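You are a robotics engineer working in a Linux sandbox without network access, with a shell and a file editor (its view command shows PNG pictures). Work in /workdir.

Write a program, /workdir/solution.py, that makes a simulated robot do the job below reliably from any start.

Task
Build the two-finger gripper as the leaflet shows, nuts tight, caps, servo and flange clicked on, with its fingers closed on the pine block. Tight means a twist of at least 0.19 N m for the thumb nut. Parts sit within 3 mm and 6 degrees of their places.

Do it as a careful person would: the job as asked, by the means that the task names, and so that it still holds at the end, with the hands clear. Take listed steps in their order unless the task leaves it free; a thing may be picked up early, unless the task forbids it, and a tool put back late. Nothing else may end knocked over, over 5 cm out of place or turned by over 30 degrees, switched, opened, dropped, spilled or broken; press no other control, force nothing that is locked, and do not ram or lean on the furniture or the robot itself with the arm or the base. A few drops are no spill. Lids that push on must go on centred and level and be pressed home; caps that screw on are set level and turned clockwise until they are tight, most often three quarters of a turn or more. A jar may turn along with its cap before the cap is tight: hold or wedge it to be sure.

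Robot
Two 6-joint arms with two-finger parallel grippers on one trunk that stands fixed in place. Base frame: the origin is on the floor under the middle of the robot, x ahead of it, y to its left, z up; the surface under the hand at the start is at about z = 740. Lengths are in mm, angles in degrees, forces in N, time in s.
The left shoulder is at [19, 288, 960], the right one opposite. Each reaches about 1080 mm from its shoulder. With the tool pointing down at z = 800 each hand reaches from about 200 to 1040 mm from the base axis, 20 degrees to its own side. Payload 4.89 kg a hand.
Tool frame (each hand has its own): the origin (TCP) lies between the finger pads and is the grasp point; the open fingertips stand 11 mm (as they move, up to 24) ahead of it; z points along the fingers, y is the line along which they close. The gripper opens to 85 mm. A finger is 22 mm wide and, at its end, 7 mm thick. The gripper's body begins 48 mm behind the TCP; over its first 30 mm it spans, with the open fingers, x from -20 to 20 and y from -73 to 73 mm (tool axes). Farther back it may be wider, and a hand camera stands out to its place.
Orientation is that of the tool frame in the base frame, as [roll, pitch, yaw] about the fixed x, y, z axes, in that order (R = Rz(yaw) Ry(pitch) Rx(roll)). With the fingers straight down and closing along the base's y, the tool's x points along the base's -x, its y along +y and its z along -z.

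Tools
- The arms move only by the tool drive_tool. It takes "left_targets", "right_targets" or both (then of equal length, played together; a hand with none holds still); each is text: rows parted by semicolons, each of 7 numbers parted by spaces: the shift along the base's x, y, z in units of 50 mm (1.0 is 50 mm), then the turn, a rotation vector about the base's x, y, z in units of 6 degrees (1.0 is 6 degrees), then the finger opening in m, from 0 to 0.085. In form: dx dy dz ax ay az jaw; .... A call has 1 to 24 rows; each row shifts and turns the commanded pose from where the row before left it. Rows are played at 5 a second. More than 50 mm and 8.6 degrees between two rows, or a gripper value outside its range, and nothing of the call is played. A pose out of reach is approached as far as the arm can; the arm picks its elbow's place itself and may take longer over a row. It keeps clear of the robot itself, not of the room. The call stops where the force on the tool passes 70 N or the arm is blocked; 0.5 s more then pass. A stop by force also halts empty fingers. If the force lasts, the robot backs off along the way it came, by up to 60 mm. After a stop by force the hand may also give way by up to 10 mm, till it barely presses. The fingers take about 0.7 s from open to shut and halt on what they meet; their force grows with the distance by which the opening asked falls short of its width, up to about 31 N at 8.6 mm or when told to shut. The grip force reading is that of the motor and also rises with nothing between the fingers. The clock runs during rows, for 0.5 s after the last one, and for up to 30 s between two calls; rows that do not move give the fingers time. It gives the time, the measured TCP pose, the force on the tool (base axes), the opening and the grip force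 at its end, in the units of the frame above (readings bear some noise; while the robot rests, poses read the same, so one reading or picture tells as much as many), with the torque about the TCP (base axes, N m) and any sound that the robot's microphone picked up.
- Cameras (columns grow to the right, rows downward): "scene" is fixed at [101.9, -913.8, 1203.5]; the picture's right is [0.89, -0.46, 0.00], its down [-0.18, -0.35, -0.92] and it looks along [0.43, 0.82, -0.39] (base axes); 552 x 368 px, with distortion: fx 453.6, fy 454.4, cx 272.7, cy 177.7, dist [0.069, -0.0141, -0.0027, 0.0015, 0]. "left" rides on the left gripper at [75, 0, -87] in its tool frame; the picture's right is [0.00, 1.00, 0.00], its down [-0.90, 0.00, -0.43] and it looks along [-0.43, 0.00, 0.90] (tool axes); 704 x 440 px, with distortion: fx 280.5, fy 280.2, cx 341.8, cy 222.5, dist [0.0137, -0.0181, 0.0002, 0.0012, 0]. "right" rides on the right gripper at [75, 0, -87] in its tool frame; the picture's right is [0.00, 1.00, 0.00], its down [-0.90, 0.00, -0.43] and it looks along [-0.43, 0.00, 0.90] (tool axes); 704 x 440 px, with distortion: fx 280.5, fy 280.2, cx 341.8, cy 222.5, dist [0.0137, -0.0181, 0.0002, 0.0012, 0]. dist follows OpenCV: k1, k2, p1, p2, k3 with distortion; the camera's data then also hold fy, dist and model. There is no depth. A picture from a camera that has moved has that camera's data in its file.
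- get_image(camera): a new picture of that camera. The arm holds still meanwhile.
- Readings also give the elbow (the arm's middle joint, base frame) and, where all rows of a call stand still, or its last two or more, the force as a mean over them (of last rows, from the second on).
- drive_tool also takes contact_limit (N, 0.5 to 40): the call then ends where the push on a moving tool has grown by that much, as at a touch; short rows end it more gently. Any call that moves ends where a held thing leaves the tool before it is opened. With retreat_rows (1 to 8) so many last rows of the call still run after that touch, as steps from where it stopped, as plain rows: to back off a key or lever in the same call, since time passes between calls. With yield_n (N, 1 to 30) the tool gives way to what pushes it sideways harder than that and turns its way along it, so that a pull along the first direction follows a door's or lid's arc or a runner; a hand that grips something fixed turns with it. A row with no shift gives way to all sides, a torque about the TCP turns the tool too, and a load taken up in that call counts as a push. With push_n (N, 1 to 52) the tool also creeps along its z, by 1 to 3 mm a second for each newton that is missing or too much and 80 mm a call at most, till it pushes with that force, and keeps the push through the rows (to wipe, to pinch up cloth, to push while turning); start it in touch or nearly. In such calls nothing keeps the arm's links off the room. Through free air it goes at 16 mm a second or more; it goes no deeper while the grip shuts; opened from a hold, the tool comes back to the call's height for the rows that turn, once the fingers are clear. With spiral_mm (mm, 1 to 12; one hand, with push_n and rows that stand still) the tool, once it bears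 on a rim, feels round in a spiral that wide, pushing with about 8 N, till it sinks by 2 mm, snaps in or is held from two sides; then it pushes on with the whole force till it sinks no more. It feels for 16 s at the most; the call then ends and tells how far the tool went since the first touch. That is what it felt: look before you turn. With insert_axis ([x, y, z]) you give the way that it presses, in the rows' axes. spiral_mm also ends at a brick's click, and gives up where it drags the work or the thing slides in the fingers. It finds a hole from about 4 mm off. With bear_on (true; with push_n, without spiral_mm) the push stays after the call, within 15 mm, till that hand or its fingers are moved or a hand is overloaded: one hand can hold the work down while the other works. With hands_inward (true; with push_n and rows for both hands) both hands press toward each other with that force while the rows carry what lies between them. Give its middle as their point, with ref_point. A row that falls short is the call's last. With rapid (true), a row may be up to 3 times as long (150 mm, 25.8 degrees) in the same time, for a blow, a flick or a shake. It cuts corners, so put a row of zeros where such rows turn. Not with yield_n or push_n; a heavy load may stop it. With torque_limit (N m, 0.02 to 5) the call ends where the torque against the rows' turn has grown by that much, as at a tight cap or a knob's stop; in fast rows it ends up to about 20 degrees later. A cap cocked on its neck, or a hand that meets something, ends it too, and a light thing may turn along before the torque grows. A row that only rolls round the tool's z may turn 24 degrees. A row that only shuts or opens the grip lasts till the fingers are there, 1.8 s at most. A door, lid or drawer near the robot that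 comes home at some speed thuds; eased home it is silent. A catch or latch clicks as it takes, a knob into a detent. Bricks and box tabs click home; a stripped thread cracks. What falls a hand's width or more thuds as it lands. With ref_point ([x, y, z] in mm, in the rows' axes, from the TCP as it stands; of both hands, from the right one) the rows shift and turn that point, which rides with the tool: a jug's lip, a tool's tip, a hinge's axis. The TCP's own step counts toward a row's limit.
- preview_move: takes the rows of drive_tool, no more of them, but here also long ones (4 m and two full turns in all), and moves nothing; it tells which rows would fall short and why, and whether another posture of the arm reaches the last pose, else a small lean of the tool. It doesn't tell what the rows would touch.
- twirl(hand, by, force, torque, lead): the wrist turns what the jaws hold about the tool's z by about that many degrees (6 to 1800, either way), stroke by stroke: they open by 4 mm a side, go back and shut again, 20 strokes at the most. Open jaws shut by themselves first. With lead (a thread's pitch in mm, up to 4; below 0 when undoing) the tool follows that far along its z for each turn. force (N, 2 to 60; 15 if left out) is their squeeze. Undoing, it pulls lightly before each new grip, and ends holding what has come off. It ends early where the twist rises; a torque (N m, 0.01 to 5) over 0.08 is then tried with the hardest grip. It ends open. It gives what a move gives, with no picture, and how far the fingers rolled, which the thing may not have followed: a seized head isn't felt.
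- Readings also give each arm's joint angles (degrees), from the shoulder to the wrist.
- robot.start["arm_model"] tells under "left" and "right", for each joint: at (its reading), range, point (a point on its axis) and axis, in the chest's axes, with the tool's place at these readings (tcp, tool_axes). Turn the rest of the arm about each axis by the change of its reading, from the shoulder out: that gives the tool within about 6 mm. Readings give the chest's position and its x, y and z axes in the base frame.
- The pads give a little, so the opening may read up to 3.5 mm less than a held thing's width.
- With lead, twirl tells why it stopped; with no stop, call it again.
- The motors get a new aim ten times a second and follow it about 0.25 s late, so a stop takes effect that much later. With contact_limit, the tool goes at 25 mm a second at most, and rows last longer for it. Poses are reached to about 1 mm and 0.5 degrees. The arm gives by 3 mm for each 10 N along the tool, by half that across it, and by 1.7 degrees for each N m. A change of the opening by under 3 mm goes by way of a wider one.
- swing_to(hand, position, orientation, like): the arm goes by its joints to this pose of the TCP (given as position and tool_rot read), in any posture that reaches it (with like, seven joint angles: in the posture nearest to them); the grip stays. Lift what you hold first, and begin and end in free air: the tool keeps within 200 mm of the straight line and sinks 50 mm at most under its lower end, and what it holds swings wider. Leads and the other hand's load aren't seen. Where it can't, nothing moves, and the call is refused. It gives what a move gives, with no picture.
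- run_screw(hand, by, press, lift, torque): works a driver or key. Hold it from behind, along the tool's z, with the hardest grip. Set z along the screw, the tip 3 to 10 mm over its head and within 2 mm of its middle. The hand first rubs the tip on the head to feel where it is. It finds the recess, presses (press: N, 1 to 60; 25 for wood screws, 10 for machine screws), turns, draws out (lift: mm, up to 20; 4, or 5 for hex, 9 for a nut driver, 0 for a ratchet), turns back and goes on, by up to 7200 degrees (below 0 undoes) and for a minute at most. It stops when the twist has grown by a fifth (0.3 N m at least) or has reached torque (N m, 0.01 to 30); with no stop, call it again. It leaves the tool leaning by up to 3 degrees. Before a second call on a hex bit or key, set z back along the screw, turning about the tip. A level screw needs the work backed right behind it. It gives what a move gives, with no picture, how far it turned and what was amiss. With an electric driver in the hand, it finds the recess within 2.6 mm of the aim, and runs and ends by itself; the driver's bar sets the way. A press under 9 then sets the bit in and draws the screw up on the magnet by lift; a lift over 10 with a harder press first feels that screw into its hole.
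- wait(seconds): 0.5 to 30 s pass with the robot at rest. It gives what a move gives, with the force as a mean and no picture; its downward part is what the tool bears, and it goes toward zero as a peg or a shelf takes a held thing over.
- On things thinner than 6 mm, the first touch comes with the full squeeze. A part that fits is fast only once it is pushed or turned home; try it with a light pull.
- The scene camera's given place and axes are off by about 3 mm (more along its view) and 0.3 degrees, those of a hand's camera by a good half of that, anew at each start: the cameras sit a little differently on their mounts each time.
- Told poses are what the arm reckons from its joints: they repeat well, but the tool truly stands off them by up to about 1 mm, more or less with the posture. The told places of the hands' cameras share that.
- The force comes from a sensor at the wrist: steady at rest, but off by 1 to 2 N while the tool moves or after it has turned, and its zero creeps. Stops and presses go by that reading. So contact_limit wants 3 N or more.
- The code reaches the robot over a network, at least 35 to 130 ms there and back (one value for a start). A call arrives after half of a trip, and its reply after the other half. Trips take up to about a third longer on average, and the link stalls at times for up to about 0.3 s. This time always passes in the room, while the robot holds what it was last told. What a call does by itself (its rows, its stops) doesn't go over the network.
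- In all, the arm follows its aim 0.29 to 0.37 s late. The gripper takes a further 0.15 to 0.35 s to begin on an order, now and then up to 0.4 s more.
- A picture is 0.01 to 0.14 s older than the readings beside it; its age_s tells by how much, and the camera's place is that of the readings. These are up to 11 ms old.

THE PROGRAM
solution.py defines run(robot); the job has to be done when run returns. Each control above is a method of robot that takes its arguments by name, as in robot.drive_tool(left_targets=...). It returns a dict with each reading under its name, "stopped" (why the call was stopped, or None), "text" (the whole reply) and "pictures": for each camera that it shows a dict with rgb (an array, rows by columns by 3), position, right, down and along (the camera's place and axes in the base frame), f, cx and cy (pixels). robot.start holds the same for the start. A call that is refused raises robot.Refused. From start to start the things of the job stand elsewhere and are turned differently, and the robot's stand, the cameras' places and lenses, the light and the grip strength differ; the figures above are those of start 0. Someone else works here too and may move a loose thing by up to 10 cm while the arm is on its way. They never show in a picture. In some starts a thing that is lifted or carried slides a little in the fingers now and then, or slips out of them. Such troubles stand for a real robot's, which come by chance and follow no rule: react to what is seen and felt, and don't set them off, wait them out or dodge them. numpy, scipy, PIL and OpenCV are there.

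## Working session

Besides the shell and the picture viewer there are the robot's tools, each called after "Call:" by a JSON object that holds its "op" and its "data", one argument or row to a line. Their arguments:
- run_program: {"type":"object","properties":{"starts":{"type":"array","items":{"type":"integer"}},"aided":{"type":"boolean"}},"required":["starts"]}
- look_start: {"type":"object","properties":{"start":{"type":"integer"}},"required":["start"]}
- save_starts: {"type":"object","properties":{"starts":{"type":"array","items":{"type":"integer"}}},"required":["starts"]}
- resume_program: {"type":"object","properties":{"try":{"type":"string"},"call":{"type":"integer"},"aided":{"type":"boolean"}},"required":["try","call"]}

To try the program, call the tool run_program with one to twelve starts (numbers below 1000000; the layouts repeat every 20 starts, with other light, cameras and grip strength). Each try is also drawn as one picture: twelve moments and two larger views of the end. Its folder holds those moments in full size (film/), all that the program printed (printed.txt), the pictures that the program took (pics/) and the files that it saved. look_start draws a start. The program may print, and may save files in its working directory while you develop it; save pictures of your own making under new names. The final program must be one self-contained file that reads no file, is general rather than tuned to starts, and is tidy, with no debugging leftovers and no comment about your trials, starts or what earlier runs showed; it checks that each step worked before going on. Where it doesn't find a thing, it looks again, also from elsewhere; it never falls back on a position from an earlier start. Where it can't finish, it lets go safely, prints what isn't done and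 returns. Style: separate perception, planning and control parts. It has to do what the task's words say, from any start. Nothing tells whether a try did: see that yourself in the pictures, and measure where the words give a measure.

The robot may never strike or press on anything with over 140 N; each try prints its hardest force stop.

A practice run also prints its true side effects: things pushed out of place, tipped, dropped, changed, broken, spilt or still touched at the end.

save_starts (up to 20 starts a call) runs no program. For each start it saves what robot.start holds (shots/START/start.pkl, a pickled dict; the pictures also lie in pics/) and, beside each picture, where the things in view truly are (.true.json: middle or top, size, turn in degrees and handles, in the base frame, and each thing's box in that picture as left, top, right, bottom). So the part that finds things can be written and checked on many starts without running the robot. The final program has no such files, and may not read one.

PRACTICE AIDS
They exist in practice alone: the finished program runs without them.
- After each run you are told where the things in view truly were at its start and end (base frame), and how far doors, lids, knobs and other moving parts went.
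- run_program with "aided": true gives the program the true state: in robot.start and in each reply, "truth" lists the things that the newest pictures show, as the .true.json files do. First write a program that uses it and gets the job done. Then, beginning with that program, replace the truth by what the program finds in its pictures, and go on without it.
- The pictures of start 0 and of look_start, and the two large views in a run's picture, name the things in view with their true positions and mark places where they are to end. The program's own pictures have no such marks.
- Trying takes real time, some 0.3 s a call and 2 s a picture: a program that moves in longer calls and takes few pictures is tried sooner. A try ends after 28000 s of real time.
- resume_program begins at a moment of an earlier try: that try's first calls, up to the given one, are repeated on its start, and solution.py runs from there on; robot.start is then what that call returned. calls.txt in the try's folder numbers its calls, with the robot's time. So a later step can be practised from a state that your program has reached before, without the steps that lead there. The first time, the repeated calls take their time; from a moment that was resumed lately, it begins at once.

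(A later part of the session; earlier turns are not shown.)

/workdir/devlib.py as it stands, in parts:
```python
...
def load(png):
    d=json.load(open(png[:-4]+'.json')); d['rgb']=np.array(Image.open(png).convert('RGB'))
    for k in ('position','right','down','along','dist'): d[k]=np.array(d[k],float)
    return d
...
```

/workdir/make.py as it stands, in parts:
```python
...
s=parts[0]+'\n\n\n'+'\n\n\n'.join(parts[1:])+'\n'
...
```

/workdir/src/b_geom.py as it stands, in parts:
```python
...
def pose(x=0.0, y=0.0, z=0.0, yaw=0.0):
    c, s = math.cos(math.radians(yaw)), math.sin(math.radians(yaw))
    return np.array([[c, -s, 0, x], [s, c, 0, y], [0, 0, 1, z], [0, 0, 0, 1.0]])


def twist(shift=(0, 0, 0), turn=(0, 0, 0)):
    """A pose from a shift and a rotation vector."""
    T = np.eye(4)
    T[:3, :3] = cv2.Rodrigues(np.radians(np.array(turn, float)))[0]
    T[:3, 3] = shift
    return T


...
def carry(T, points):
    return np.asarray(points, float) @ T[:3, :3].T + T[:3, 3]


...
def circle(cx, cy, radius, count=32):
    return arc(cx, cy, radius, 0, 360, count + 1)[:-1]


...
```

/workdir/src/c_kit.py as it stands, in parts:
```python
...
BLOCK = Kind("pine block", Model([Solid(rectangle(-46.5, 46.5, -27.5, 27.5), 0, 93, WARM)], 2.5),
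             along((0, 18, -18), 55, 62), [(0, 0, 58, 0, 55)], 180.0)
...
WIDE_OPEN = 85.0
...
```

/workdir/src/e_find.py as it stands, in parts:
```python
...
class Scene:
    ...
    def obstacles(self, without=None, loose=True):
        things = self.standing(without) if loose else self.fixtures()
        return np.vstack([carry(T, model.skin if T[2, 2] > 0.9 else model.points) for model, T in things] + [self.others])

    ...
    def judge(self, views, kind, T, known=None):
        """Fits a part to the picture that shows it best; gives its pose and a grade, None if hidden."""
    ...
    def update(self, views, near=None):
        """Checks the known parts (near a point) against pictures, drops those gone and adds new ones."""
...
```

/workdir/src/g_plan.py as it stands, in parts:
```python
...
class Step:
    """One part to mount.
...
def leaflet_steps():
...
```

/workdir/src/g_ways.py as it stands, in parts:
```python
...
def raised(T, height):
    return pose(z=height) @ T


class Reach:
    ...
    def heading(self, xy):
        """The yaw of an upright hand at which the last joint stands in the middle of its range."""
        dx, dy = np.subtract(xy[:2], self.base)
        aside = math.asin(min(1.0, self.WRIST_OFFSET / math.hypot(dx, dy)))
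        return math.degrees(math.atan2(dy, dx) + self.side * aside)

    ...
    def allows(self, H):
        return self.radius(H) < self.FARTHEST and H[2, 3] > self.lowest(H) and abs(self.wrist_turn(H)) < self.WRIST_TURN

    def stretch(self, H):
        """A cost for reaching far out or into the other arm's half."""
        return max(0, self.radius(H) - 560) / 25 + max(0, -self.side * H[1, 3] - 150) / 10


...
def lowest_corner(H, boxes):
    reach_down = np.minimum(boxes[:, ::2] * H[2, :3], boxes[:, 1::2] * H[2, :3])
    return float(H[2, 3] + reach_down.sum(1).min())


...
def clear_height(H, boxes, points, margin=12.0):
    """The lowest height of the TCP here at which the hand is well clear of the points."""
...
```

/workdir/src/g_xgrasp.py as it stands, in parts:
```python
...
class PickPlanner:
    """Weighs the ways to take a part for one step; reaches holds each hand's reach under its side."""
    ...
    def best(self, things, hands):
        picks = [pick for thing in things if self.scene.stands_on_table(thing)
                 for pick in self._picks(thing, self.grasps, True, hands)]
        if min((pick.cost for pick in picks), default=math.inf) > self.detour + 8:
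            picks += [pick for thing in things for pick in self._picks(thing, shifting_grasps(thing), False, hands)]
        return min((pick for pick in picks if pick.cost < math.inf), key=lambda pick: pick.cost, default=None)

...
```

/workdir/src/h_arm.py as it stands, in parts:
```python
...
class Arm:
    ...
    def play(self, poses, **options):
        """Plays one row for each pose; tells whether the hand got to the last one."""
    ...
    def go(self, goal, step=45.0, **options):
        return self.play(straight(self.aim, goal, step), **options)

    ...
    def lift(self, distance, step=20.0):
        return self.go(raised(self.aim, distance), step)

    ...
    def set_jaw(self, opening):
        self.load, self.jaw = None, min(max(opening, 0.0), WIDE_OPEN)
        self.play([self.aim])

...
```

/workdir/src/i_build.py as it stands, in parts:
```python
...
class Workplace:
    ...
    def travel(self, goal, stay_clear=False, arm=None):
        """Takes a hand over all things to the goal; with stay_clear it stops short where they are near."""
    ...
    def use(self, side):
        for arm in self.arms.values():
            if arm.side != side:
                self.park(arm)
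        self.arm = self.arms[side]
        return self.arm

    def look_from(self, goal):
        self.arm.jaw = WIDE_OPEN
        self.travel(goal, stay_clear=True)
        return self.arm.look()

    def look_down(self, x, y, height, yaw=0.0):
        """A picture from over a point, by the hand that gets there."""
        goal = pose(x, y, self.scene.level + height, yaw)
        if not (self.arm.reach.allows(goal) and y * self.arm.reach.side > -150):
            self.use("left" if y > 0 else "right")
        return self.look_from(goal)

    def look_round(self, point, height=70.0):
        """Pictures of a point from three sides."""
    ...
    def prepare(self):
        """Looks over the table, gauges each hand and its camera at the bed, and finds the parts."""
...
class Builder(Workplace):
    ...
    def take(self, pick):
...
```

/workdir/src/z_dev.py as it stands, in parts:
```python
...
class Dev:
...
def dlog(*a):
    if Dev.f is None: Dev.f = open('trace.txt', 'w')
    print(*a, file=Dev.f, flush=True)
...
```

```bash
cd /workdir; cat src/h_arm.py; cat src/z_dev.py; cat make.py
```

```text
# ======================================================================================
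# Control: one arm
# ======================================================================================

class Trouble(Exception):
    """Something didn't work as planned."""


class Slip(Trouble):
    """A part is no longer where it should be; site is a point near which it was lost."""

    def __init__(self, kind, site):
        super().__init__(f"the {kind.name} slipped")
        self.kind, self.site = kind, np.array(site[:3], float)


class Link:
    """The robot, its newest readings and the number of snaps that it has heard."""

    def __init__(self, robot):
        self.robot, self.readings, self.snaps = robot, robot.start, 0

    def call(self, name, **arguments):
        try:
            reply = getattr(self.robot, name)(**arguments)
        except self.robot.Refused as refusal:
            raise Trouble(f"{name} was refused: {refusal}") from refusal
        if "left_position" in reply:
            self.readings = reply
        self.snaps += any(sound in str(reply.get("heard")) for sound in ("snap", "click"))
        return reply


class Load:
    """A part in the jaws; held is its pose in the hand's frame."""

    def __init__(self, kind, width, held):
        self.kind, self.width, self.held = kind, width, held


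def camera_axes(picture):
    u, _, vt = np.linalg.svd(np.column_stack([picture["right"], picture["down"], picture["along"]]))
    return u @ vt


def straight(start, goal, step, turn_step=8.0):
    """Poses in even steps from just after the start to the goal."""
    shift, turn = goal[:3, 3] - start[:3, 3], turn_of(goal @ inverse(start))
    count = max(1, math.ceil(max(np.linalg.norm(shift) / step, np.linalg.norm(turn) / turn_step)))
    poses = [twist(turn=turn * k / count) @ start for k in range(1, count + 1)]
    for k, T in enumerate(poses, 1):
        T[:3, 3] = start[:3, 3] + shift * k / count
    return poses


class Arm:
    """Moves one hand. aim is the commanded pose; offset takes the arm's readings to the scene's frame."""

    def __init__(self, link, side):
        self.link, self.side = link, side
        start = link.readings
        self.reach = Reach(np.add(start["chest position"], start["arm_model"][side]["point"][0]))
        self.offset = np.zeros(3)
        self.aim, self.jaw = self.pose, min(self.opening, WIDE_OPEN)
        picture = start["pictures"][side]
        self.mount = twist(camera_axes(picture).T @ (picture["position"] - self.pose[:3, 3]))
        self.tint = self.load = None

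    @property
    def pose(self):
        T = twist(self.link.readings[self.side + "_position"] + self.offset)
        T[:3, :3] = Rotation.from_euler("xyz", self.link.readings[self.side + "_tool_rot"], degrees=True).as_matrix()
        return T @ TOOL_TO_HAND

    @property
    def opening(self):
        return float(self.link.readings[self.side + "_opening"])

    @property
    def boxes(self):
        """Boxes that hold the hand, with its load, while the jaws go to the opening asked."""
        if self.load:
            return with_load(hand_boxes(self.opening, self.opening), self.load.kind, self.load.held)
        return hand_boxes(min(self.jaw, self.opening), min(max(self.jaw, self.opening), WIDE_OPEN))

    def look(self):
        picture = self.link.call("get_image", camera=self.side)["pictures"][self.side]
        wrist = twist(self.pose[:3, 3])
        wrist[:3, :3] = camera_axes(picture)
        view = View(picture, wrist @ self.mount, self.pose, self.opening)
        if self.tint is not None:
            view.sort_paints(self.tint)
        return view

    def play(self, poses, **options):
        """Plays one row for each pose; tells whether the hand got to the last one."""
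        for first in range(0, len(poses), 24):
            chain = [self.aim] + poses[first:first + 24]
            rows = [[*(b[:3, 3] - a[:3, 3]) / 50, *turn_of(b @ inverse(a)) / 6, self.jaw / 1000]
                    for a, b in zip(chain, chain[1:])]
            text = "; ".join(" ".join(f"{value:.5f}" for value in row) for row in rows)
            stopped = self.link.call("drive_tool", **{self.side + "_targets": text}, **options)["stopped"]
            self.aim = chain[-1]
            if stopped and "contact_limit" in options:
                self.aim = self._got_to(chain)
            elif stopped or "push_n" in options or not (options or self.is_at(self.aim, 4)):
                self.aim = self.pose
            self._check_load(poses[:first + 24])
            if self.aim is not chain[-1]:
                return False
        return True

    def is_at(self, goal, distance):
        return (np.linalg.norm(goal[:3, 3] - self.pose[:3, 3]) < distance
                and np.linalg.norm(turn_of(goal @ inverse(self.pose))) < 0.6 * distance)

    def _got_to(self, chain):
        """The commanded pose after a touch: on the rows' line, as far along as the hand got."""
        line = [T for a, b in zip(chain, chain[1:]) for T in straight(a, b, 0.2, 0.2)]
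        here = self.pose[:3, 3]
        nearest = min([chain[0]] + line, key=lambda T: np.linalg.norm(T[:3, 3] - here))
        return nearest if np.linalg.norm(nearest[:3, 3] - here) < 3 else self.pose

    def _check_load(self, poses):
        """Raises Slip if the jaws are empty; a part is missed a few rows after it has left them."""
        if self.load and self.opening < self.jaw + 2:
            load, self.load = self.load, None
            row = int(np.argmin([np.linalg.norm(T[:3, 3] - self.pose[:3, 3]) for T in poses]))
            raise Slip(load.kind, carry(poses[max(0, row - 3)] @ load.held, load.kind.model.middle))

    def go(self, goal, step=45.0, **options):
        return self.play(straight(self.aim, goal, step), **options)

    def follow(self, path, goal, step):
        """Goes up to a path, along it and down to the goal."""
        across = [path[0]]
        for T, after in zip(path[1:], path[2:]):
            if len(straight(across[-1], after, step + 3, 8.4)) > 1:
                across += straight(across[-1], T, step + 3, 8.4)
        across += straight(across[-1], path[-1], step + 3, 8.4)
        rise = straight(self.aim, path[0], step) if path[0][2, 3] > self.aim[2, 3] + 3 else []
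        return self.play(rise + across + path[-1:] + straight(path[-1], goal, step))

    def feel(self, shift, limit=5.0, step=5.0):
        """Shifts the hand; tells whether it got there without a push of more than the limit."""
        return self.go(twist(shift) @ self.aim, step, contact_limit=limit)

    def lower(self, distance, limit=5.0, step=5.0):
        return self.feel((0, 0, -distance), limit, step)

    def lift(self, distance, step=20.0):
        return self.go(raised(self.aim, distance), step)

    def settle(self, goal, axis, keys, tolerance):
        """Corrects the commanded pose till these points of the hand's frame are on the goal, seen along an axis."""
        for attempt in range(7):
            misses = carry(goal, keys) - carry(self.pose, keys)
            turn = turn_of(goal @ inverse(self.pose))
            miss = max(np.linalg.norm(np.cross(misses, axis), axis=1).max(), 0.6 * np.linalg.norm(turn))
            if miss < tolerance * (1 + 0.12 * attempt):
                break
            gain, shift = 0.6 if attempt else 0.8, goal[:3, 3] - self.pose[:3, 3]
            aim = twist(turn=gain * turn) @ self.aim
            aim[:3, 3] = self.aim[:3, 3] + gain * (shift - (shift @ axis) * axis)
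            self.go(aim)

    def relax(self):
        """Takes the push off whatever the hand bears on."""
        lag = self.pose[:3, 3] - self.aim[:3, 3]
        if np.linalg.norm(lag) > 1.3:
            self.go(twist(lag) @ self.aim, 3)

    def set_jaw(self, opening):
        self.load, self.jaw = None, min(max(opening, 0.0), WIDE_OPEN)
        self.play([self.aim])

    def grip(self, width):
        """Shuts the jaws with their full force; tells whether they hold something that wide."""
        self.jaw = max(0.0, width - 12)
        self.play([self.aim] * 3)
        return max(width - 4.5, 3) < self.opening < width + 2

    def twirl(self, by, torque, lead):
        """Turns what stands between the jaws, stroke by stroke; tells whether the twist rose to the torque."""
        self.load = None
        stopped = self.link.call("twirl", hand=self.side, by=by, force=15, torque=torque, lead=lead)["stopped"]
        self.aim, self.jaw = self.pose, min(self.opening, WIDE_OPEN)
        return bool(stopped)
# ---- development tail (not part of the final program)
import pickle, time, traceback, base64, zlib, sys
np.set_printoptions(precision=2, suppress=True, linewidth=220)
class Dev:
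    f = None; views = []; calls = CALL0; step = ''; b = None; t0 = time.time()
def dlog(*a):
    if Dev.f is None: Dev.f = open('trace.txt', 'w')
    print(*a, file=Dev.f, flush=True)
def six(T): return np.append(T[:3, 3], turn_of(T))
def dump_state(b):
    s = b.scene
    return dict(arm=b.arm.side, load=b.arm.load and {**b.arm.load.__dict__, 'kind': b.arm.load.kind.name},
                arms={k: {x: y for x, y in a.__dict__.items() if x not in ('link', 'reach', 'load')} for k, a in b.arms.items()},
                extra={k: v for k, v in b.__dict__.items() if k not in ('link', 'arms', 'arm', 'scene', 'load')},
                scene=s and {**s.__dict__, 'loose': [{**t.__dict__, 'kind': t.kind.name} for t in s.loose],
                             'mounted': {n: {**t.__dict__, 'kind': t.kind.name} for n, t in s.mounted.items()}})
def _obj(cls, d):
    o = cls.__new__(cls); o.__dict__.update(d)
    if 'kind' in d: o.kind = {k.name: k for k in KINDS}[d['kind']]
    return o
def load_scene(d):
    s = _obj(Scene, d); s.loose = [_obj(Thing, t) for t in s.loose]; s.mounted = {n: _obj(Thing, t) for n, t in s.mounted.items()}
    return s
class Tap:
    def __init__(s, robot): s.robot = robot; s.start = robot.start; s.Refused = robot.Refused
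    def __getattr__(s, name):
        def call(**k):
            r = getattr(s.robot, name)(**k); Dev.calls += 1
            if name == 'get_image':
                Dev.pic = r['pictures'][k['camera']]; return r
            h = k.get('hand') or ('left' if 'left_targets' in k else 'right' if 'right_targets' in k else Dev.b.arm.side)
            o = {a: b for a, b in k.items() if 'targets' not in a and a != 'hand'}; cmd = ''
            if h + '_targets' in k:
                rows = np.array([x.split() for x in k[h + '_targets'].split(';')], float)
                cmd = f"n{len(rows)} d{rows[:, :3].sum(0) * 50} w{rows[:, 3:6].sum(0) * 6} j{rows[-1, 6] * 1000:.1f}"
            if h + '_position' not in r:
                dlog('  ', Dev.calls, name, r.get('text')); return r
            known = [x for x in r if x.startswith(('left_', 'right_', 'chest')) or x in ('text', 'time_s', 'stopped', 'pictures', 'truth')]
            more = {x: r[x] for x in r if x not in known}
            txt = [l for l in r['text'].split('\n') if not l.startswith(('left_', 'right_', 'chest', 'time_s')) and 'joints allow' not in l]
            T = twist(r[h + '_position']); T[:3, :3] = Rotation.from_euler('xyz', r[h + '_tool_rot'], degrees=True).as_matrix(); T = T @ TOOL_TO_HAND
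            dlog('  ', Dev.calls, f"t{r['time_s']}", h[0], name if name != 'drive_tool' else '', cmd, o or '', '->', T[:3, 3], f"y{yaw_of(T):.1f}", 'F', r[h + '_ft_force'],
                 'M', r[h + '_moment'], 'o', r[h + '_opening'], r[h + '_gripper_force'], 'STOP' if r['stopped'] else '', ' | '.join(txt).replace('the commanded pose now lies on the row\'s line, as far along as the tool got', ''))
            return r
        return call
def wrap_fn(owner, name, show):
    g = owner[name] if isinstance(owner, dict) else getattr(owner, name)
    def h(*a, **k):
        r = g(*a, **k); show(r, *a, **k); return r
    if isinstance(owner, dict): owner[name] = h
    else: setattr(owner, name, h)
def _look(v, arm):
    p = {k: Dev.pic[k] for k in ('f', 'fy', 'cx', 'cy', 'dist')}
    p.update(png=cv2.imencode('.png', v.rgb)[1].tobytes(), place=v.place, hand=v.hand, opening=v.opening, side=arm.side, step=Dev.step, call=Dev.calls, state=dump_state(Dev.b),
             caller=[sys._getframe(k).f_code.co_name for k in (2, 3, 4)])
    with open('views.pkl', 'ab') as f: pickle.dump(p, f)
    dlog('  ', Dev.calls, 'LOOK', len(Dev.views), p['caller']); Dev.views.append(0)
def hook():
    G = globals()
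    wrap_fn(Arm, 'look', _look)
    wrap_fn(G, 'calibrate', lambda r, *a: dlog('CAL', six(r[0]), six(r[1]), f'{r[2]:.2f}'))
    wrap_fn(G, 'fit_bed', lambda r, v, s, *a: dlog(' bed', six(inverse(pose(*v.hand[:2, 3], s.level)) @ r[0] @ inverse(s.bed) @ pose(*v.hand[:2, 3], s.level)), f'{r[1]:.2f}'))
    wrap_fn(G, 'fit_mounted', lambda r, v, s, b, n, *a, **k: dlog(' mounted', n, r[0][:3, 3], f'{yaw_of(r[0]):.2f}', 'was', s.mounted[n].pose[:3, 3], f'{yaw_of(s.mounted[n].pose):.2f}', f'{r[1]:.2f}'))
    wrap_fn(G, 'fit_held', lambda r, v, k, h, *a, **kw: dlog(' held', six(pose(z=tip_reach(v.opening) - 4) @ r[0] @ inverse(h) @ pose(z=4 - tip_reach(v.opening))), f'{r[1]:.2f}'))
    wrap_fn(PickPlanner, 'best', lambda r, *a, **k: r and dlog(' pick', r.side, r.thing.middle, f'yaw {yaw_of(r.hand):.0f} tilt {tilt_of(r.hand):.0f} cost {r.cost:.1f} gap {r.gap} pinch', r.grasp.pinch[:3, 3], f'{yaw_of(r.grasp.pinch):.0f}', '' if r.direct else 'RELAY'))
    wrap_fn(Arm, 'settle', lambda r, arm, goal, *a, **k: dlog(' settled', (goal - arm.pose)[:3, 3], turn_of(goal @ inverse(arm.pose))))
    wrap_fn(Builder, 'line_up', lambda r, b, *a, **k: dlog(' goal', r[:3, 3] - b.arm.offset, f'{yaw_of(r):.2f} tilt {tilt_of(r):.2f}'))
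    wrap_fn(Builder, 'inspect_finger', lambda r, b, c, *a: dlog(' finger', c, np.array(r)))
    init = Trouble.__init__
    def tinit(self, *a): dlog('TROUBLE', Dev.calls, *a); print('trouble', Dev.calls, *a); init(self, *a)
    Trouble.__init__ = tinit
    build = Builder.build
    def stepwise(self, steps):
        for step in steps:
            if step.name in self.scene.mounted: continue
            Dev.step = step.name
            with open('states.pkl', 'ab') as f: pickle.dump((step.name, Dev.calls, dump_state(self)), f)
            if step.name == STOP_AT: raise SystemExit
            dlog('STEP', step.name, 'call', Dev.calls, f'real {time.time() - Dev.t0:.0f} cpu {time.process_time():.0f}')
            build(self, [step])
        Dev.step = 'end'
        with open('states.pkl', 'ab') as f: pickle.dump(('end', Dev.calls, dump_state(self)), f)
        dlog('STEP end call', Dev.calls)
    Builder.build = stepwise
    binit = Builder.__init__
    def newinit(self, robot):
        Dev.b = self
        if not STATE: return binit(self, robot)
        d = pickle.loads(zlib.decompress(base64.b64decode(STATE)))
        self.link = Link(robot); self.arms = {}
        for k, a in d['arms'].items():
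            self.arms[k] = _obj(Arm, a); self.arms[k].load = None; self.arms[k].link = self.link; self.arms[k].reach = Reach((60, 420 if k == 'left' else -420))
        self.arm = self.arms[d['arm']]; self.scene = load_scene(d['scene']); self.arm.load = d['load'] and _obj(Load, d['load']); self.__dict__.update(d['extra'])
        Builder.prepare = lambda self: None
    Builder.__init__ = newinit
plain_run = run
def run(robot):
    hook()
    try: (EXPERIMENT or plain_run)(Tap(robot))
    except SystemExit: pass
    except Exception:
        dlog(traceback.format_exc()); print(traceback.format_exc()[-900:])
    print('calls', Dev.calls, 'step', Dev.step, f'real {time.time() - Dev.t0:.0f}')
EXPERIMENT = None
"""make.py [final] | [stop=NAME] [from=RUN:STEP] [exp=FILE]"""
import sys,glob,pickle,base64,zlib
A=dict(a.split('=',1) if '=' in a else (a,1) for a in sys.argv[1:])
parts=[open(f).read().strip('\n') for f in sorted(glob.glob('/workdir/src/[a-y]_*.py'))]
s=parts[0]+'\n\n\n'+'\n\n\n'.join(parts[1:])+'\n'
if 'final' not in A:
    state,call='',0
    if 'from' in A:
        run,step=A['from'].split(':'); f=open(f'/workdir/runs/{run}/states.pkl','rb')
        while True:
            n,call,d=pickle.load(f)
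            if n==step: break
        state=base64.b64encode(zlib.compress(pickle.dumps(d))).decode(); print('resume',run,'call',call)
    s+=f'\n\nSTATE={state!r}\nCALL0={call}\nSTOP_AT={A.get("stop")!r}\n'+open('/workdir/src/z_dev.py').read()
    if 'exp' in A: s+=open(A['exp']).read()
open('/workdir/solution.py','w').write(s); compile(s,'s','exec'); print(len(s.split('\n')),'lines')
```

```bash
cd /workdir; cat src/i_build.py; cat dev.py; cat tr.sh
```

```text
# ======================================================================================
# Control: both arms at the table
# ======================================================================================

class Workplace:
    """Both arms and what they know of the table; arm is the one at work."""

    TABLE_GUESS, SURVEY_HEIGHT = 740.0, 320.0
    SURVEY_SPOTS = ((675, 170), (410, 170), (410, 520), (675, 520))

    def __init__(self, robot):
        self.link = Link(robot)
        self.arms = {side: Arm(self.link, side) for side in ("left", "right")}
        self.arm = self.arms["right"]
        self.scene = None

    @property
    def reaches(self):
        return {side: arm.reach for side, arm in self.arms.items()}

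    def travel(self, goal, stay_clear=False, arm=None):
        """Takes a hand over all things to the goal; with stay_clear it stops short where they are near."""
        arm = arm or self.arm
        step, cruise = (24, 12) if arm.load else (45, 110)
        if stay_clear:
            clear = max(clear_height(goal, arm.boxes, self.scene.obstacles(), 10), arm.reach.lowest(goal))
            goal = raised(goal, max(0.0, clear - goal[2, 3]))
        for _ in range(2):
            if arm.follow(way(self.scene, arm.reach, arm.aim, goal, arm.boxes, cruise), goal, step):
                return
        raise Trouble(f"the {arm.side} hand didn't get where it was sent")

    def park(self, arm):
        spot = arm.reach.base + (400, arm.reach.side * 200)
        goal = pose(*spot, self.scene.level + 300, arm.reach.heading(spot))
        if np.linalg.norm(goal[:3, 3] - arm.aim[:3, 3]) > 20:
            self.travel(goal, arm=arm)

    def use(self, side):
        for arm in self.arms.values():
            if arm.side != side:
                self.park(arm)
        self.arm = self.arms[side]
        return self.arm

    def look_from(self, goal):
        self.arm.jaw = WIDE_OPEN
        self.travel(goal, stay_clear=True)
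        return self.arm.look()

    def look_down(self, x, y, height, yaw=0.0):
        """A picture from over a point, by the hand that gets there."""
        goal = pose(x, y, self.scene.level + height, yaw)
        if not (self.arm.reach.allows(goal) and y * self.arm.reach.side > -150):
            self.use("left" if y > 0 else "right")
        return self.look_from(goal)

    def look_round(self, point, height=70.0):
        """Pictures of a point from three sides."""
        if self.arm.reach.stretch(pose(*point)) > 4 or self.arm.reach.radius(pose(*point)) < Reach.NEAREST:
            self.use(min(self.arms, key=lambda side: self.arms[side].reach.stretch(pose(*point))))
        reach = self.arm.reach
        turns = sorted((-120, 0, 120), reverse=reach.wrist_turn(self.arm.aim) > 0)
        return [self.look_from(pose(*point[:2], point[2] + height, reach.heading(point) + turn) @ pose(-15))
                for turn in turns]

    def prepare(self):
        """Looks over the table, gauges each hand and its camera at the bed, and finds the parts."""
        views = {arm: self.survey(arm) for arm in self.arms.values()}
        self.scene = Scene(sum(views.values(), []), self.TABLE_GUESS)
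        beds = {}
        for arm in self.arms.values():
            self.use(arm.side)
            change, beds[arm] = self.gauge(arm)
            arm.mount = arm.mount @ change
            for view in views[arm]:
                view.place = view.place @ change
        bed = beds[self.arm]
        for arm in self.arms.values():
            arm.offset = carry(bed, (20, 0, 0)) - carry(beds[arm], (20, 0, 0))
            arm.aim = twist(arm.offset) @ arm.aim
            for view in views[arm]:
                view.place, view.hand = twist(arm.offset) @ view.place, twist(arm.offset) @ view.hand
        self.scene = Scene(sum(views.values(), []), bed[2, 3])
        self.scene.bed = bed

    def survey(self, arm):
        height, views = self.TABLE_GUESS + self.SURVEY_HEIGHT, []
        arm.jaw = WIDE_OPEN
        arm.lift(height - arm.aim[2, 3], 45)
        for x, y in self.SURVEY_SPOTS:
            arm.go(pose(x, arm.reach.side * y, height))
            views.append(arm.look())
        arm.tint = np.median([view.table_tint() for view in views], 0)
        for view in views:
            view.sort_paints(arm.tint)
        return views

    def gauge(self, arm):
        """Touches the bed's plate for its height, then looks at it from four sides."""
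        scene = self.scene
        spot = scene.bed @ pose(-45, -22, PLATE + tip_reach(0))
        spot = min((spot, spot @ pose(yaw=180)), key=lambda H: abs(arm.reach.wrist_turn(H)))
        arm.jaw = 0.0
        self.travel(raised(spot, 45))
        if arm.lower(65, 4):
            raise Trouble("the bed wasn't felt where it was seen")
        arm.lift(3)
        arm.lower(8, 3.5, 1)
        bed = raised(scene.bed, arm.pose[2, 3] - spot[2, 3])
        arm.lift(45)
        views = []
        for turn, x in ((-125, 50), (-40, -30), (45, 60), (130, -20)):
            at = carry(bed, (x, 0, 85))
            views.append(self.look_from(pose(*at, arm.reach.heading(at) + turn)))
        change, bed, support = calibrate(views, bed, scene.standing()[2:])
        if support < 0.4:
            raise Trouble(f"the {arm.side} camera couldn't be gauged on the bed")
        return change, bed


# ======================================================================================
# Control: the job
# ======================================================================================

class Builder(Workplace):
    TRIES = 7
    SEATED = 1.5
    NUT_LEAD, NUT_TORQUE = 1.25, 0.3

    # ---------------------------------------------------------------- taking a part

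    def search(self, kind, around=None):
        """Looks for a part from above: round the place where it was, then all over the table."""
        side = self.arm.reach.side
        spots = [(x, sign * y) for sign in (side, -side) for x, y in self.SURVEY_SPOTS]
        if around is not None:
            spots.insert(0, (min(max(around[0] + 20, 400), 780), around[1]))
        for x, y in spots:
            self.scene.update([self.look_down(x, y, self.SURVEY_HEIGHT - 40)])
            if self.scene.all_of(kind):
                return
        raise Trouble(f"no {kind.name} was found")

    def approach(self, step, planner):
        """Brings an open hand over a part of the step's kind, seen just now; gives the pick."""
        scene, lost_at = self.scene, None
        for _ in range(5):
            if not scene.all_of(step.kind):
                self.search(step.kind, lost_at)
            pick = planner.best(scene.all_of(step.kind), {side: arm.aim for side, arm in self.arms.items()})
            if pick is None:
                raise Trouble(f"no hand reaches the {step.kind.name}")
            arm, lost_at = self.use(pick.side), pick.thing.middle
            scene.update([self.look_from(pick.hand @ pose(z=55))], lost_at)
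            if pick.thing in scene.loose:
                closer = planner.best([pick.thing], {arm.side: arm.aim})
                if closer is not None and closer.cost < pick.cost + 20:
                    return closer
        raise Trouble(f"the {step.kind.name} wasn't seen from close by")

    def take(self, pick):
        arm, scene, grasp, thing = self.arm, self.scene, pick.grasp, pick.thing
        opening = arm.jaw = min(grasp.width + 2 * pick.gap, WIDE_OPEN)
        back, axis = backed_off(pick.hand, grasp.boxes(pick.gap), scene.obstacles()), pick.hand[:3, 2]
        self.travel(back)
        arm.settle(back, axis, [(0, 0, -20)], 0.8 if pick.gap > 4 else 0.6)
        arm.feel(axis * ((pick.hand - arm.pose)[:3, 3] @ axis))
        if not (arm.is_at(pick.hand, 3) and arm.grip(grasp.width)):
            arm.set_jaw(opening)
            arm.go(back, 20)
            raise Trouble(f"the {thing.kind.name} wasn't gripped")
        scene.loose.remove(thing)
        arm.load = Load(thing.kind, grasp.width, grasp.held(arm.pose, thing.pose))
        arm.lift(14, 7)
        self.check_hold(arm.look())

    def check_hold(self, view):
        load = self.arm.load
        load.held = fit_held(view, load.kind, load.held)[0]

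    def let_go(self):
        """Opens the jaws and draws the hand back; gives the part as it was left."""
        arm, load = self.arm, self.arm.load
        arm.relax()
        thing = Thing(load.kind, arm.pose @ load.held)
        arm.set_jaw(load.width + RELEASE)
        self.draw_back(carry(thing.pose, load.kind.model.points))
        return thing

    def draw_back(self, points=()):
        arm = self.arm
        arm.go(backed_off(arm.aim, arm.boxes, np.vstack([self.scene.obstacles(), *points])), 20)

    def put_down(self, planner):
        """Leaves the held part on a free spot of the table."""
        arm, scene = self.arm, self.scene
        T = planner.resting_place(arm.side, arm.aim, arm.load)
        if T is None:
            raise Trouble(f"there is no place to put the {arm.load.kind.name}")
        self.travel(raised(T @ inverse(arm.load.held), 14))
        arm.lower(16 if lowest_point(T, arm.load.kind) < scene.level + 0.5 else 14, 4, 3)
        thing = self.let_go()
        thing.pose = pose(*thing.middle[:2], scene.level, yaw_of(thing.pose)) @ pose(*-thing.kind.model.middle[:2])
        scene.loose.append(thing)

    def fetch(self, step, planner):
        """Takes a part so that it can be mounted, if need be after setting it down another way."""
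        for _ in range(5):
            pick = self.approach(step, planner)
            self.take(pick)
            if pick.direct:
                return
            self.put_down(planner)
        raise Trouble(f"the {step.kind.name} can't be taken so that it can be mounted")

    # ---------------------------------------------------------------- mounting it

    def line_up(self, step, spin):
        """Looks at the held part and the bed; gives the hand's pose that seats the part."""
        arm, scene, load = self.arm, self.scene, self.arm.load
        view = arm.look()
        self.check_hold(view)
        held = [(load.kind.model, view.hand @ load.held)]
        bed = fit_bed(view, scene, held)[0]
        for name in step.rests_on:
            scene.mounted[name].pose = fit_mounted(view, scene, bed, name, held)[0]
        return bed @ step.seat(scene.mounted) @ pose(yaw=spin) @ inverse(load.held)

    def insert(self, step, goal):
        """Lowers the held part onto its seat, or a nut onto its thread; tells whether it got there."""
        arm, snaps = self.arm, self.link.snaps

        def gap():
            return arm.pose[2, 3] - goal[2, 3]

        def home():
            if step.finish == "screw":
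                return gap() < step.lead_in - 0.4
            return gap() < self.SEATED and (step.finish == "drop" or self.link.snaps > snaps)

        above = raised(goal, step.lead_in + 3)
        arm.go(above)
        arm.settle(above, UP, carry(arm.load.held, step.kind.model.bores), 0.45)
        arm.lower(gap() + 4, 7, 2)
        for force in {"drop": (15,), "click": (15, 28), "screw": ()}[step.finish]:
            if not home():
                arm.lower(max(gap(), 0) + 0.4 * force, force, 1.5)
                arm.relax()
        return home() or step.finish == "screw" and gap() < step.lead_in + 1

    def screw_down(self, step):
        arm, width = self.arm, self.arm.load.width
        arm.relax()
        if not any(arm.twirl(1800, self.NUT_TORQUE, self.NUT_LEAD) for _ in range(5)):
            raise Trouble(f"the {step.name} doesn't get tight")
        if arm.reach.wrist_turn(arm.pose) < -120:
            arm.go(arm.aim @ pose(yaw=45))
        arm.grip(width)
        loose = arm.play(straight(arm.aim, arm.aim @ pose(yaw=-20), 1, 1), torque_limit=self.NUT_TORQUE)
        arm.set_jaw(width + RELEASE)
        self.draw_back()
        if loose:
            raise Trouble(f"the {step.name} isn't tight")

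    def mount(self, step):
        arm, scene, load = self.arm, self.scene, self.arm.load
        seat = scene.bed @ step.seat(scene.mounted)
        spin = best_spin(arm.reach, step, seat, load.held, load.width, nearby(scene.obstacles(), seat[:2, 3], 260))[1]
        goal = seat @ pose(yaw=spin) @ inverse(load.held)
        self.travel(raised(goal, step.lead_in + 20))
        for _ in range(3):
            arm.go(raised(goal, step.lead_in + 8), 5, contact_limit=12)
            goal = self.line_up(step, spin)
            if self.insert(step, goal):
                break
        else:
            arm.go(raised(goal, step.lead_in + 20), 5)
            raise Trouble(f"the {step.name} doesn't go home")
        scene.mounted[step.name] = Thing(step.kind, step.seat(scene.mounted) @ pose(yaw=spin))
        if step.finish == "screw":
            self.screw_down(step)
        else:
            self.let_go()
        view = self.look_from(raised(goal, 55))
        scene.mounted[step.name].pose = fit_mounted(view, scene, fit_bed(view, scene)[0], step.name)[0]

    def recover(self, slip):
        self.arm.jaw = WIDE_OPEN
        self.arm.lift(max(60, self.scene.level + 140 - self.arm.aim[2, 3]), 30)
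        views = [self.look_down(min(max(slip.site[0] + 10, 380), 780), slip.site[1], 200)]
        views += self.look_round(np.append(slip.site[:2], self.scene.level + 30), 90)
        count = len(self.scene.all_of(slip.kind))
        self.scene.update(views, slip.site)
        if len(self.scene.all_of(slip.kind)) <= count:
            raise SystemExit

    def do(self, step):
        planner = PickPlanner(self.scene, self.reaches, step)
        for _ in range(self.TRIES):
            try:
                if self.arm.load:
                    self.put_down(planner)
                self.fetch(step, planner)
                self.mount(step)
                return
            except Slip as slip:
                self.recover(slip)
            except Trouble as trouble:
                last = trouble
        raise last

    # ---------------------------------------------------------------- closing the fingers

    def push(self, points, side, yaw):
        """Takes the side of the shut jaws through points of the bed's frame, from outside inward."""
        arm, scene = self.arm, self.scene
        arm.jaw = 0.0
        path = [scene.bed @ pose(x, y + side * FINGER_SIZES[0][0], z + tip_reach(0), yaw) for x, y, z in points]
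        back = backed_off(path[0], hand_boxes(0, 0), scene.obstacles())
        self.travel(back)
        if arm.go(path[0], 5, contact_limit=5):
            arm.play(path[1:], contact_limit=8)
            arm.go(path[0], 5)
        arm.go(back, 20)

    def inspect_finger(self, colour, side, yaw):
        """Looks down along the block's side; gives the link's angle and the pad's gap."""
        scene = self.scene
        view = self.look_from(scene.bed @ pose(115, side * 36, 125, yaw) @ pose(75))
        bed = fit_bed(view, scene)[0]
        for name, changes in ((f"{colour} gear link", [pose(yaw=side * turn) for turn in range(-4, 17, 4)]),
                              ("pine block", [pose()]),
                              (f"{colour} pad", [pose(y=y) for y in range(-8, 9, 2)])):
            scene.mounted[name].pose = fit_mounted(view, scene, bed, name, (), changes)[0]
        return side * yaw_of(scene.mounted[f"{colour} gear link"].pose), pad_gap(scene.mounted, colour)

    def close_fingers(self):
        """Swings the links shut by their caps, then lays both pads against the block."""
        scene = self.scene
        _, hand, yaw = min((reach.stretch(H) + abs(reach.wrist_turn(H)) / 30, hand, yaw)
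                           for hand, reach in self.reaches.items() for yaw in (90, -90)
                           for H in [scene.bed @ pose(100, 0, 60, yaw)])
        self.use(hand)
        for colour, side in SIDES:
            self.push(cap_push(scene.mounted, colour, side), side, yaw)
            swing_linkage(scene.mounted, SHUT_ANGLE + 1)
        seen_shut = 0
        for turn, (colour, side) in enumerate(SIDES * 6):
            angle, gap = self.inspect_finger(colour, side, yaw)
            seen_shut += 1
            if angle > SHUT_ANGLE + 2 + 0.2 * turn:
                seen_shut = 0
                self.push(cap_push(scene.mounted, colour, side), side, yaw)
            elif gap > 0.6 + 0.1 * turn:
                seen_shut = 0
                self.push(pad_push(scene.mounted, colour, side), side, yaw)
            if seen_shut == 2:
                return
        raise Trouble("the fingers aren't closed on the block")

    def build(self, steps):
        for step in steps:
            self.do(step)


def run(robot):
    builder = Builder(robot)
    try:
        builder.prepare()
        builder.build(leaflet_steps())
        builder.close_fingers()
        for arm in builder.arms.values():
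            builder.park(arm)
    except Trouble as trouble:
        print(f"Not done: {trouble}.")
import sys,pickle,glob,time,json
for f in sorted(glob.glob('/workdir/src/[a-y]_*.py')): exec(compile(open(f).read(),f,'exec'))
from devlib import loadlog,sheet
from PIL import Image
np.set_printoptions(precision=2,suppress=True,linewidth=200)
def oldview(p):
    H=np.eye(4); H[:3,:3]=p['R']; H[:3,3]=p['tcp']; H=H@TOOL_TO_HAND
    T=np.eye(4); u,_,vt=np.linalg.svd(np.column_stack([p['right'],p['down'],p['along']])); T[:3,:3]=u@vt; T[:3,3]=p['position']
    v=View(p,T,H,p['opening']); v.side=p['hand']; v.tag=p['tag']; return v
def survey(s):
    V=[oldview(p) for p in loadlog(f'{"007" if s<10 else "008"}_start{s}')]
    for h in ('left','right'):
        t=np.median([v.table_tint() for v in V if v.side==h],0)
        for v in V:
            if v.side==h: v.sort_paints(t)
    return V
def overlay(v,items,size=500,full=False,gamma=.7):
    ms=[EdgeMatch(v,m,inverse(v.place)@T,2,[(a,inverse(v.place)@b) for a,b in o]) for m,T,o in items]
    uv=np.vstack([m.uv for m in ms])
    if len(uv)==0: return np.zeros((size,size,3),np.uint8)
    c=(uv.max(0)+uv.min(0))/2; r=np.ptp(uv,axis=0).max()/2+10; dim=np.array([size,size]); s=size/2/r
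    if full: c=np.array([352,220.]); s=size/704; dim=np.array([size,int(440*s)])
    im=cv2.warpAffine(v.rgb,np.array([[s,0,dim[0]/2-s*c[0]],[0,s,dim[1]/2-s*c[1]]]),tuple(int(d) for d in dim),flags=cv2.INTER_CUBIC)
    im=(255*(im/255.)**gamma).astype(np.uint8)
    for m in ms:
        for p,o,st in zip(m.uv,m.offset,m.strength):
            q=(p-c)*s+dim/2; cv2.circle(im,(int(q[0]*8),int(q[1]*8)),6,(0,255,255) if abs(o)<.7 and st>.3 else (255,0,255),-1,cv2.LINE_AA,3)
    return im
KIND={k.name:k for k in KINDS}
def _obj(cls,d):
    o=cls.__new__(cls); o.__dict__.update(d)
    if 'kind' in d: o.kind=KIND[d['kind']]
    return o
def cached(s):
    S=_obj(Scene,pickle.load(open(f'/workdir/tmp/scene{s}.pkl','rb'))); S.loose=[Thing(KIND[n],T) for n,T in S.loose]; return S
def load_scene(d):
    s=_obj(Scene,d); s.loose=[_obj(Thing,t) for t in s.loose]; s.mounted={n:_obj(Thing,t) for n,t in s.mounted.items()}
    return s
def runviews(run,want=None):
    f=open(f'/workdir/runs/{run}/views.pkl','rb'); out=[]
    while True:
        try: p=pickle.load(f)
        except EOFError: return out
        if want and not want(p): out.append(None); continue
        p['rgb']=cv2.imdecode(np.frombuffer(p['png'],np.uint8),1)
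        v=View(p,p['place'],p['hand'],p['opening']); v.meta=p; st=p['state']
        t=st['arms'][p['side']]['tint']
        if t is not None: v.sort_paints(t)
        v.scene=st['scene'] and load_scene(st['scene']); v.load=st['load']
        out.append(v)
def six(T): return np.append(T[:3,3],turn_of(T))
#!/bin/bash
# tr.sh RUN [FROM [TO]] : compact trace
f=runs/$1/trace.txt
if [ -n "$3" ]; then sed -n "/STEP $2/,/STEP $3/p" $f; elif [ -n "$2" ]; then sed -n "/STEP $2/,\$p" $f; else cat $f; fi | sed -e 's/ w\[0\. 0\. 0\.\]//; s/stopped in row \([0-9]*\) ([a-z]* hand): the force on the tool changed by as much as was asked; */r\1 /; s/ M \[[^]]*\]//; s/contact_limit/cl/; s/  */ /g' | cut -c1-${W:-200}
```

```bash
cd /workdir
cat > exp2.py <<'E'

def EXPERIMENT(robot):
    b = Builder(robot); b.prepare(); scene = b.scene
    rng = np.random.default_rng(int(abs(scene.bed[0, 3] * 1000)) % 9973)
    steps = {s.kind: s for s in leaflet_steps()}
    things = [t for t in scene.loose if t.kind is not BLOCK]; rng.shuffle(things)
    beds = [-80, 165, 40]; base_others = scene.others; extra = np.zeros((0, 3))
    for n, thing in enumerate(things[:15]):
        try:
            kind = thing.kind; Dev.step = f'drop{n}:{kind.name}'; dlog('STEP', Dev.step)
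            planner = PickPlanner(scene, b.reaches, Step('x', kind, lambda m: pose(0, 0, 200), 10))
            hands = {s: a.aim for s, a in b.arms.items()}
            pick = planner.best([thing], hands)
            if pick is None or not pick.direct or pick.cost > 100: continue
            arm = b.use(pick.side); v = b.look_from(pick.hand @ pose(z=55))
            T, g = scene.judge([v], kind, thing.pose, thing)
            if g is None or g < 0.55: dlog('gone'); scene.update([v], thing.middle); continue
            thing.pose = T; pick = planner.best([thing], {arm.side: arm.aim})
            if pick is None or not pick.direct: continue
            b.take(pick); load = arm.load
            if beds and n % 2 == 0 and arm.reach.stretch(scene.bed @ pose(beds[-1])) < 8:
                at = carry(scene.bed, (beds.pop(), rng.uniform(-45, 45), 0))
                H = pose(*at, arm.reach.heading(at) + rng.uniform(-120, 120))
                H[:2, 3] -= (H @ load.held @ twist(kind.model.middle))[:2, 3] - at[:2]
                H[2, 3] = clear_height(H, arm.boxes, scene.obstacles()); b.travel(H)
            else:
                H = raised(arm.aim, 70); arm.go(H, 24)
                H = H @ twist(turn=(rng.uniform(-15, 15), rng.uniform(45, 60), 0))
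                if not arm.reach.allows(H): H = arm.aim @ twist(turn=(0, -35, 0))
                H[2, 3] = max(clear_height(H, arm.boxes, scene.obstacles(), 12), scene.level + 14 - lowest_corner(H, arm.boxes))
                arm.go(H, 24)
            site = carry(arm.pose @ load.held, kind.model.middle)
            arm.set_jaw(load.width + 14); arm.play([arm.aim] * 5)
            arm.lift(70, 30); arm.jaw = WIDE_OPEN
            here = np.column_stack([circle(*site[:2], kind.model.radius, 24), np.full(24, site[2] + 5)])
            Dev.b.site = site
            scene.others = np.vstack([scene.others, here])
            b.look_down(min(max(site[0] + 10, 380), 780), site[1], 200)
            b.look_round(np.append(site[:2], scene.level + 30), 90)
            with open('truth.pkl', 'ab') as f: pickle.dump((Dev.step, site, b.link.robot.robot.get_image(camera=b.arm.side).get('truth')), f)
            Dev.calls += 1
        except Trouble as t:
            if b.arm.load: b.arm.set_jaw(60)
            b.arm.lift(80)
E
python make.py exp=exp2.py
```

```text
2075 lines
```

Call:
{"op": "run_program", "data": {
  "starts": [4,5,6,8],
  "aided": true
}}

```text
start 4: the program ran to its end; ended at 770 s after 396 calls; force stops 2, the hardest at 70 N; side effects: none; picture: runs/018_start4/film.png
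truly, at the start (base frame, mm): blue gear link middle [666.0, 301.0, 754.0], turned 8.0 degrees; plain link middle [580.0, 242.0, 754.0], turned 92.0 degrees; blue finger middle [494.0, 173.0, 756.0], turned -102.0 degrees; finger pad middle [413.0, 395.0, 752.0], turned -30.0 degrees; red gear link middle [661.0, -362.0, 754.0], turned -167.0 degrees; plain link middle [457.0, -537.0, 754.0], turned -161.0 degrees; red finger middle [527.0, -455.0, 756.0], turned -87.0 degrees; finger pad middle [474.0, -343.0, 752.0], turned -13.0 degrees; drive pinion middle [415.0, -105.0, 752.0], turned 158.0 degrees; gear cover middle [420.0, 193.0, 747.0], turned -89.0 degrees; pine block middle [729.0, -537.0, 786.0], turned 39.0 degrees; pivot cap middle [451.0, 47.0, 748.0], turned 22.0 degrees; pivot cap middle [598.0, 375.0, 748.0], turned 71.0 degrees; thumb nut middle [502.0, 296.0, 749.0], turned -5.0 degrees; pivot cap middle [479.0, -11.0, 748.0], turned 174.0 degrees; pivot cap middle [475.0, -432.0, 748.0], turned -18.0 degrees
truly, at the end (base frame, mm): blue gear link middle [608.0, 356.0, 754.0], turned 10.0 degrees; plain link middle [560.0, 165.0, 754.0], turned 113.0 degrees; blue finger middle [499.0, 188.0, 756.0], turned -103.0 degrees; finger pad middle [398.0, 404.0, 752.0], turned -31.0 degrees; red gear link middle [570.0, -109.0, 776.0], turned -73.0 degrees; plain link middle [458.0, -535.0, 754.0], turned -161.0 degrees; red finger middle [522.0, -437.0, 747.0], turned -88.0 degrees; finger pad middle [469.0, -404.0, 752.0], turned 27.0 degrees; drive pinion middle [415.0, -105.0, 752.0], turned 158.0 degrees; gear cover middle [437.0, 237.0, 767.0], turned -100.0 degrees; pine block middle [729.0, -537.0, 786.0], turned 39.0 degrees; pivot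 cap middle [450.0, 107.0, 748.0], turned 114.0 degrees; pivot cap middle [589.0, 399.0, 748.0], turned 20.0 degrees; thumb nut middle [502.0, 296.0, 749.0], turned -5.0 degrees; pivot cap middle [479.0, -11.0, 748.0], turned 174.0 degrees; pivot cap middle [610.0, 20.0, 764.0], turned 31.0 degrees
calls 396 step drop14:blue gear link real 826

start 5: the program ran to its end; ended at 726 s after 385 calls; force stops 1, the hardest at 70 N; side effects: fg nut1 on the floor; picture: runs/018_start5/film.png
truly, at the start (base frame, mm): blue gear link middle [602.0, 268.0, 754.0], turned 118.0 degrees; plain link middle [662.0, -93.0, 754.0], turned -68.0 degrees; blue finger middle [433.0, 262.0, 756.0], turned -75.0 degrees; finger pad middle [394.0, 136.0, 752.0], turned 0.0 degrees; red gear link middle [619.0, -269.0, 754.0], turned -131.0 degrees; plain link middle [351.0, -253.0, 754.0], turned -90.0 degrees; red finger middle [577.0, -485.0, 756.0], turned 55.0 degrees; finger pad middle [392.0, -539.0, 752.0], turned 37.0 degrees; drive pinion middle [514.0, 277.0, 752.0], turned -75.0 degrees; gear cover middle [429.0, 433.0, 747.0], turned -20.0 degrees; pine block middle [436.0, -402.0, 786.0], turned 85.0 degrees; pivot cap middle [366.0, 298.0, 748.0], turned 41.0 degrees; pivot cap middle [353.0, 259.0, 748.0], turned -175.0 degrees; thumb nut middle [377.0, -56.0, 749.0], turned -78.0 degrees; pivot cap middle [407.0, -120.0, 748.0], turned 53.0 degrees; pivot cap middle [451.0, -282.0, 748.0], turned -66.0 degrees
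truly, at the end (base frame, mm): blue gear link middle [543.0, 11.0, 787.0], turned -99.0 degrees; plain link middle [666.0, 7.0, 754.0], turned -45.0 degrees; blue finger middle [426.0, 344.0, 760.0], turned -88.0 degrees; finger pad middle [394.0, 136.0, 752.0], turned 0.0 degrees; red gear link middle [667.0, -274.0, 746.0], turned 157.0 degrees; plain link middle [305.0, -88.0, 754.0], turned -92.0 degrees; red finger middle [546.0, -547.0, 756.0], turned 60.0 degrees; finger pad middle [512.0, -126.0, 778.0], turned -9.0 degrees; drive pinion middle [514.0, 277.0, 752.0], turned -75.0 degrees; gear cover middle [430.0, 434.0, 747.0], turned -20.0 degrees; pine block middle [436.0, -402.0, 786.0], turned 85.0 degrees; pivot cap middle [613.0, 127.0, 758.0], turned 179.0 degrees; pivot cap middle [345.0, 257.0, 748.0], turned -88.0 degrees; thumb nut middle [335.0, -78.0, 752.0], turned -174.0 degrees; pivot cap middle [357.0, -129.0, 748.0], turned -64.0 degrees; pivot cap middle [451.0, -282.0, 748.0], turned -66.0 degrees
trouble 127 the flange slipped
calls 385 step drop14:servo real 787

start 6: the program ran to its end; ended at 746 s after 393 calls; force stops 3, the hardest at 113 N; side effects: none; picture: runs/018_start6/film.png
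truly, at the start (base frame, mm): blue gear link middle [738.0, 333.0, 754.0], turned 31.0 degrees; plain link middle [727.0, 26.0, 754.0], turned 117.0 degrees; blue finger middle [537.0, 233.0, 756.0], turned -120.0 degrees; finger pad middle [400.0, -81.0, 752.0], turned 27.0 degrees; red gear link middle [699.0, -302.0, 754.0], turned -87.0 degrees; plain link middle [409.0, -183.0, 754.0], turned 90.0 degrees; red finger middle [692.0, -494.0, 756.0], turned -119.0 degrees; finger pad middle [452.0, 53.0, 752.0], turned 105.0 degrees; drive pinion middle [384.0, -277.0, 752.0], turned -137.0 degrees; gear cover middle [534.0, 418.0, 747.0], turned 142.0 degrees; pine block middle [516.0, -504.0, 786.0], turned -19.0 degrees; pivot cap middle [646.0, 182.0, 748.0], turned -54.0 degrees; pivot cap middle [390.0, 125.0, 748.0], turned 157.0 degrees; thumb nut middle [486.0, -141.0, 749.0], turned 162.0 degrees; pivot cap middle [368.0, -167.0, 748.0], turned -118.0 degrees; pivot cap middle [462.0, -378.0, 748.0], turned -33.0 degrees
truly, at the end (base frame, mm): blue gear link middle [738.0, 333.0, 754.0], turned 31.0 degrees; plain link middle [727.0, 26.0, 754.0], turned 117.0 degrees; blue finger middle [546.0, 250.0, 756.0], turned -118.0 degrees; finger pad middle [365.0, -96.0, 752.0], turned 18.0 degrees; red gear link middle [559.0, 71.0, 770.0], turned 105.0 degrees; plain link middle [393.0, -240.0, 754.0], turned 124.0 degrees; red finger middle [692.0, -510.0, 756.0], turned -117.0 degrees; finger pad middle [445.0, 22.0, 752.0], turned 85.0 degrees; drive pinion middle [360.0, -265.0, 751.0], turned -130.0 degrees; gear cover middle [539.0, 418.0, 747.0], turned 142.0 degrees; pine block middle [516.0, -504.0, 786.0], turned -19.0 degrees; pivot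 cap middle [613.0, 161.0, 748.0], turned -58.0 degrees; pivot cap middle [393.0, 127.0, 748.0], turned 157.0 degrees; thumb nut middle [364.0, -147.0, 752.0], turned 169.0 degrees; pivot cap middle [595.0, -50.0, 764.0], turned -141.0 degrees; pivot cap middle [483.0, -435.0, 748.0], turned -45.0 degrees
calls 393 step drop14:finger pad real 800

start 8: the program ran to its end; ended at 721 s after 371 calls; force stops 2, the hardest at 70 N; side effects: none; picture: runs/018_start8/film.png
truly, at the start (base frame, mm): blue gear link middle [699.0, 241.0, 754.0], turned -142.0 degrees; plain link middle [440.0, 11.0, 754.0], turned -167.0 degrees; blue finger middle [407.0, 324.0, 756.0], turned -61.0 degrees; finger pad middle [494.0, 438.0, 752.0], turned 122.0 degrees; red gear link middle [420.0, -273.0, 754.0], turned -98.0 degrees; plain link middle [568.0, -381.0, 754.0], turned -82.0 degrees; red finger middle [446.0, -426.0, 756.0], turned -76.0 degrees; finger pad middle [513.0, -325.0, 752.0], turned 160.0 degrees; drive pinion middle [728.0, -111.0, 752.0], turned -110.0 degrees; gear cover middle [667.0, 387.0, 747.0], turned 134.0 degrees; pine block middle [620.0, -567.0, 786.0], turned 8.0 degrees; pivot cap middle [421.0, 146.0, 748.0], turned -74.0 degrees; pivot cap middle [530.0, 177.0, 748.0], turned 126.0 degrees; thumb nut middle [493.0, 294.0, 749.0], turned -44.0 degrees; pivot cap middle [647.0, -337.0, 748.0], turned -62.0 degrees; pivot cap middle [600.0, -300.0, 748.0], turned -73.0 degrees
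truly, at the end (base frame, mm): blue gear link middle [630.0, 246.0, 754.0], turned -155.0 degrees; plain link middle [442.0, 12.0, 754.0], turned -167.0 degrees; blue finger middle [398.0, 341.0, 756.0], turned -61.0 degrees; finger pad middle [495.0, 436.0, 752.0], turned 122.0 degrees; red gear link middle [420.0, -273.0, 754.0], turned -98.0 degrees; plain link middle [590.0, 63.0, 764.0], turned 30.0 degrees; red finger middle [602.0, -174.0, 782.0], turned -101.0 degrees; finger pad middle [518.0, -325.0, 750.0], turned 156.0 degrees; drive pinion middle [713.0, -116.0, 751.0], turned -48.0 degrees; gear cover middle [667.0, 387.0, 747.0], turned 134.0 degrees; pine block middle [620.0, -567.0, 786.0], turned 8.0 degrees; pivot cap middle [679.0, -94.0, 758.0], turned -47.0 degrees; pivot cap middle [504.0, 191.0, 748.0], turned 124.0 degrees; thumb nut middle [617.0, 276.0, 752.0], turned -10.0 degrees; pivot cap middle [639.0, -325.0, 748.0], turned 131.0 degrees; pivot cap middle [578.0, -266.0, 748.0], turned -61.0 degrees
calls 371 step drop14:thumb nut real 785
```

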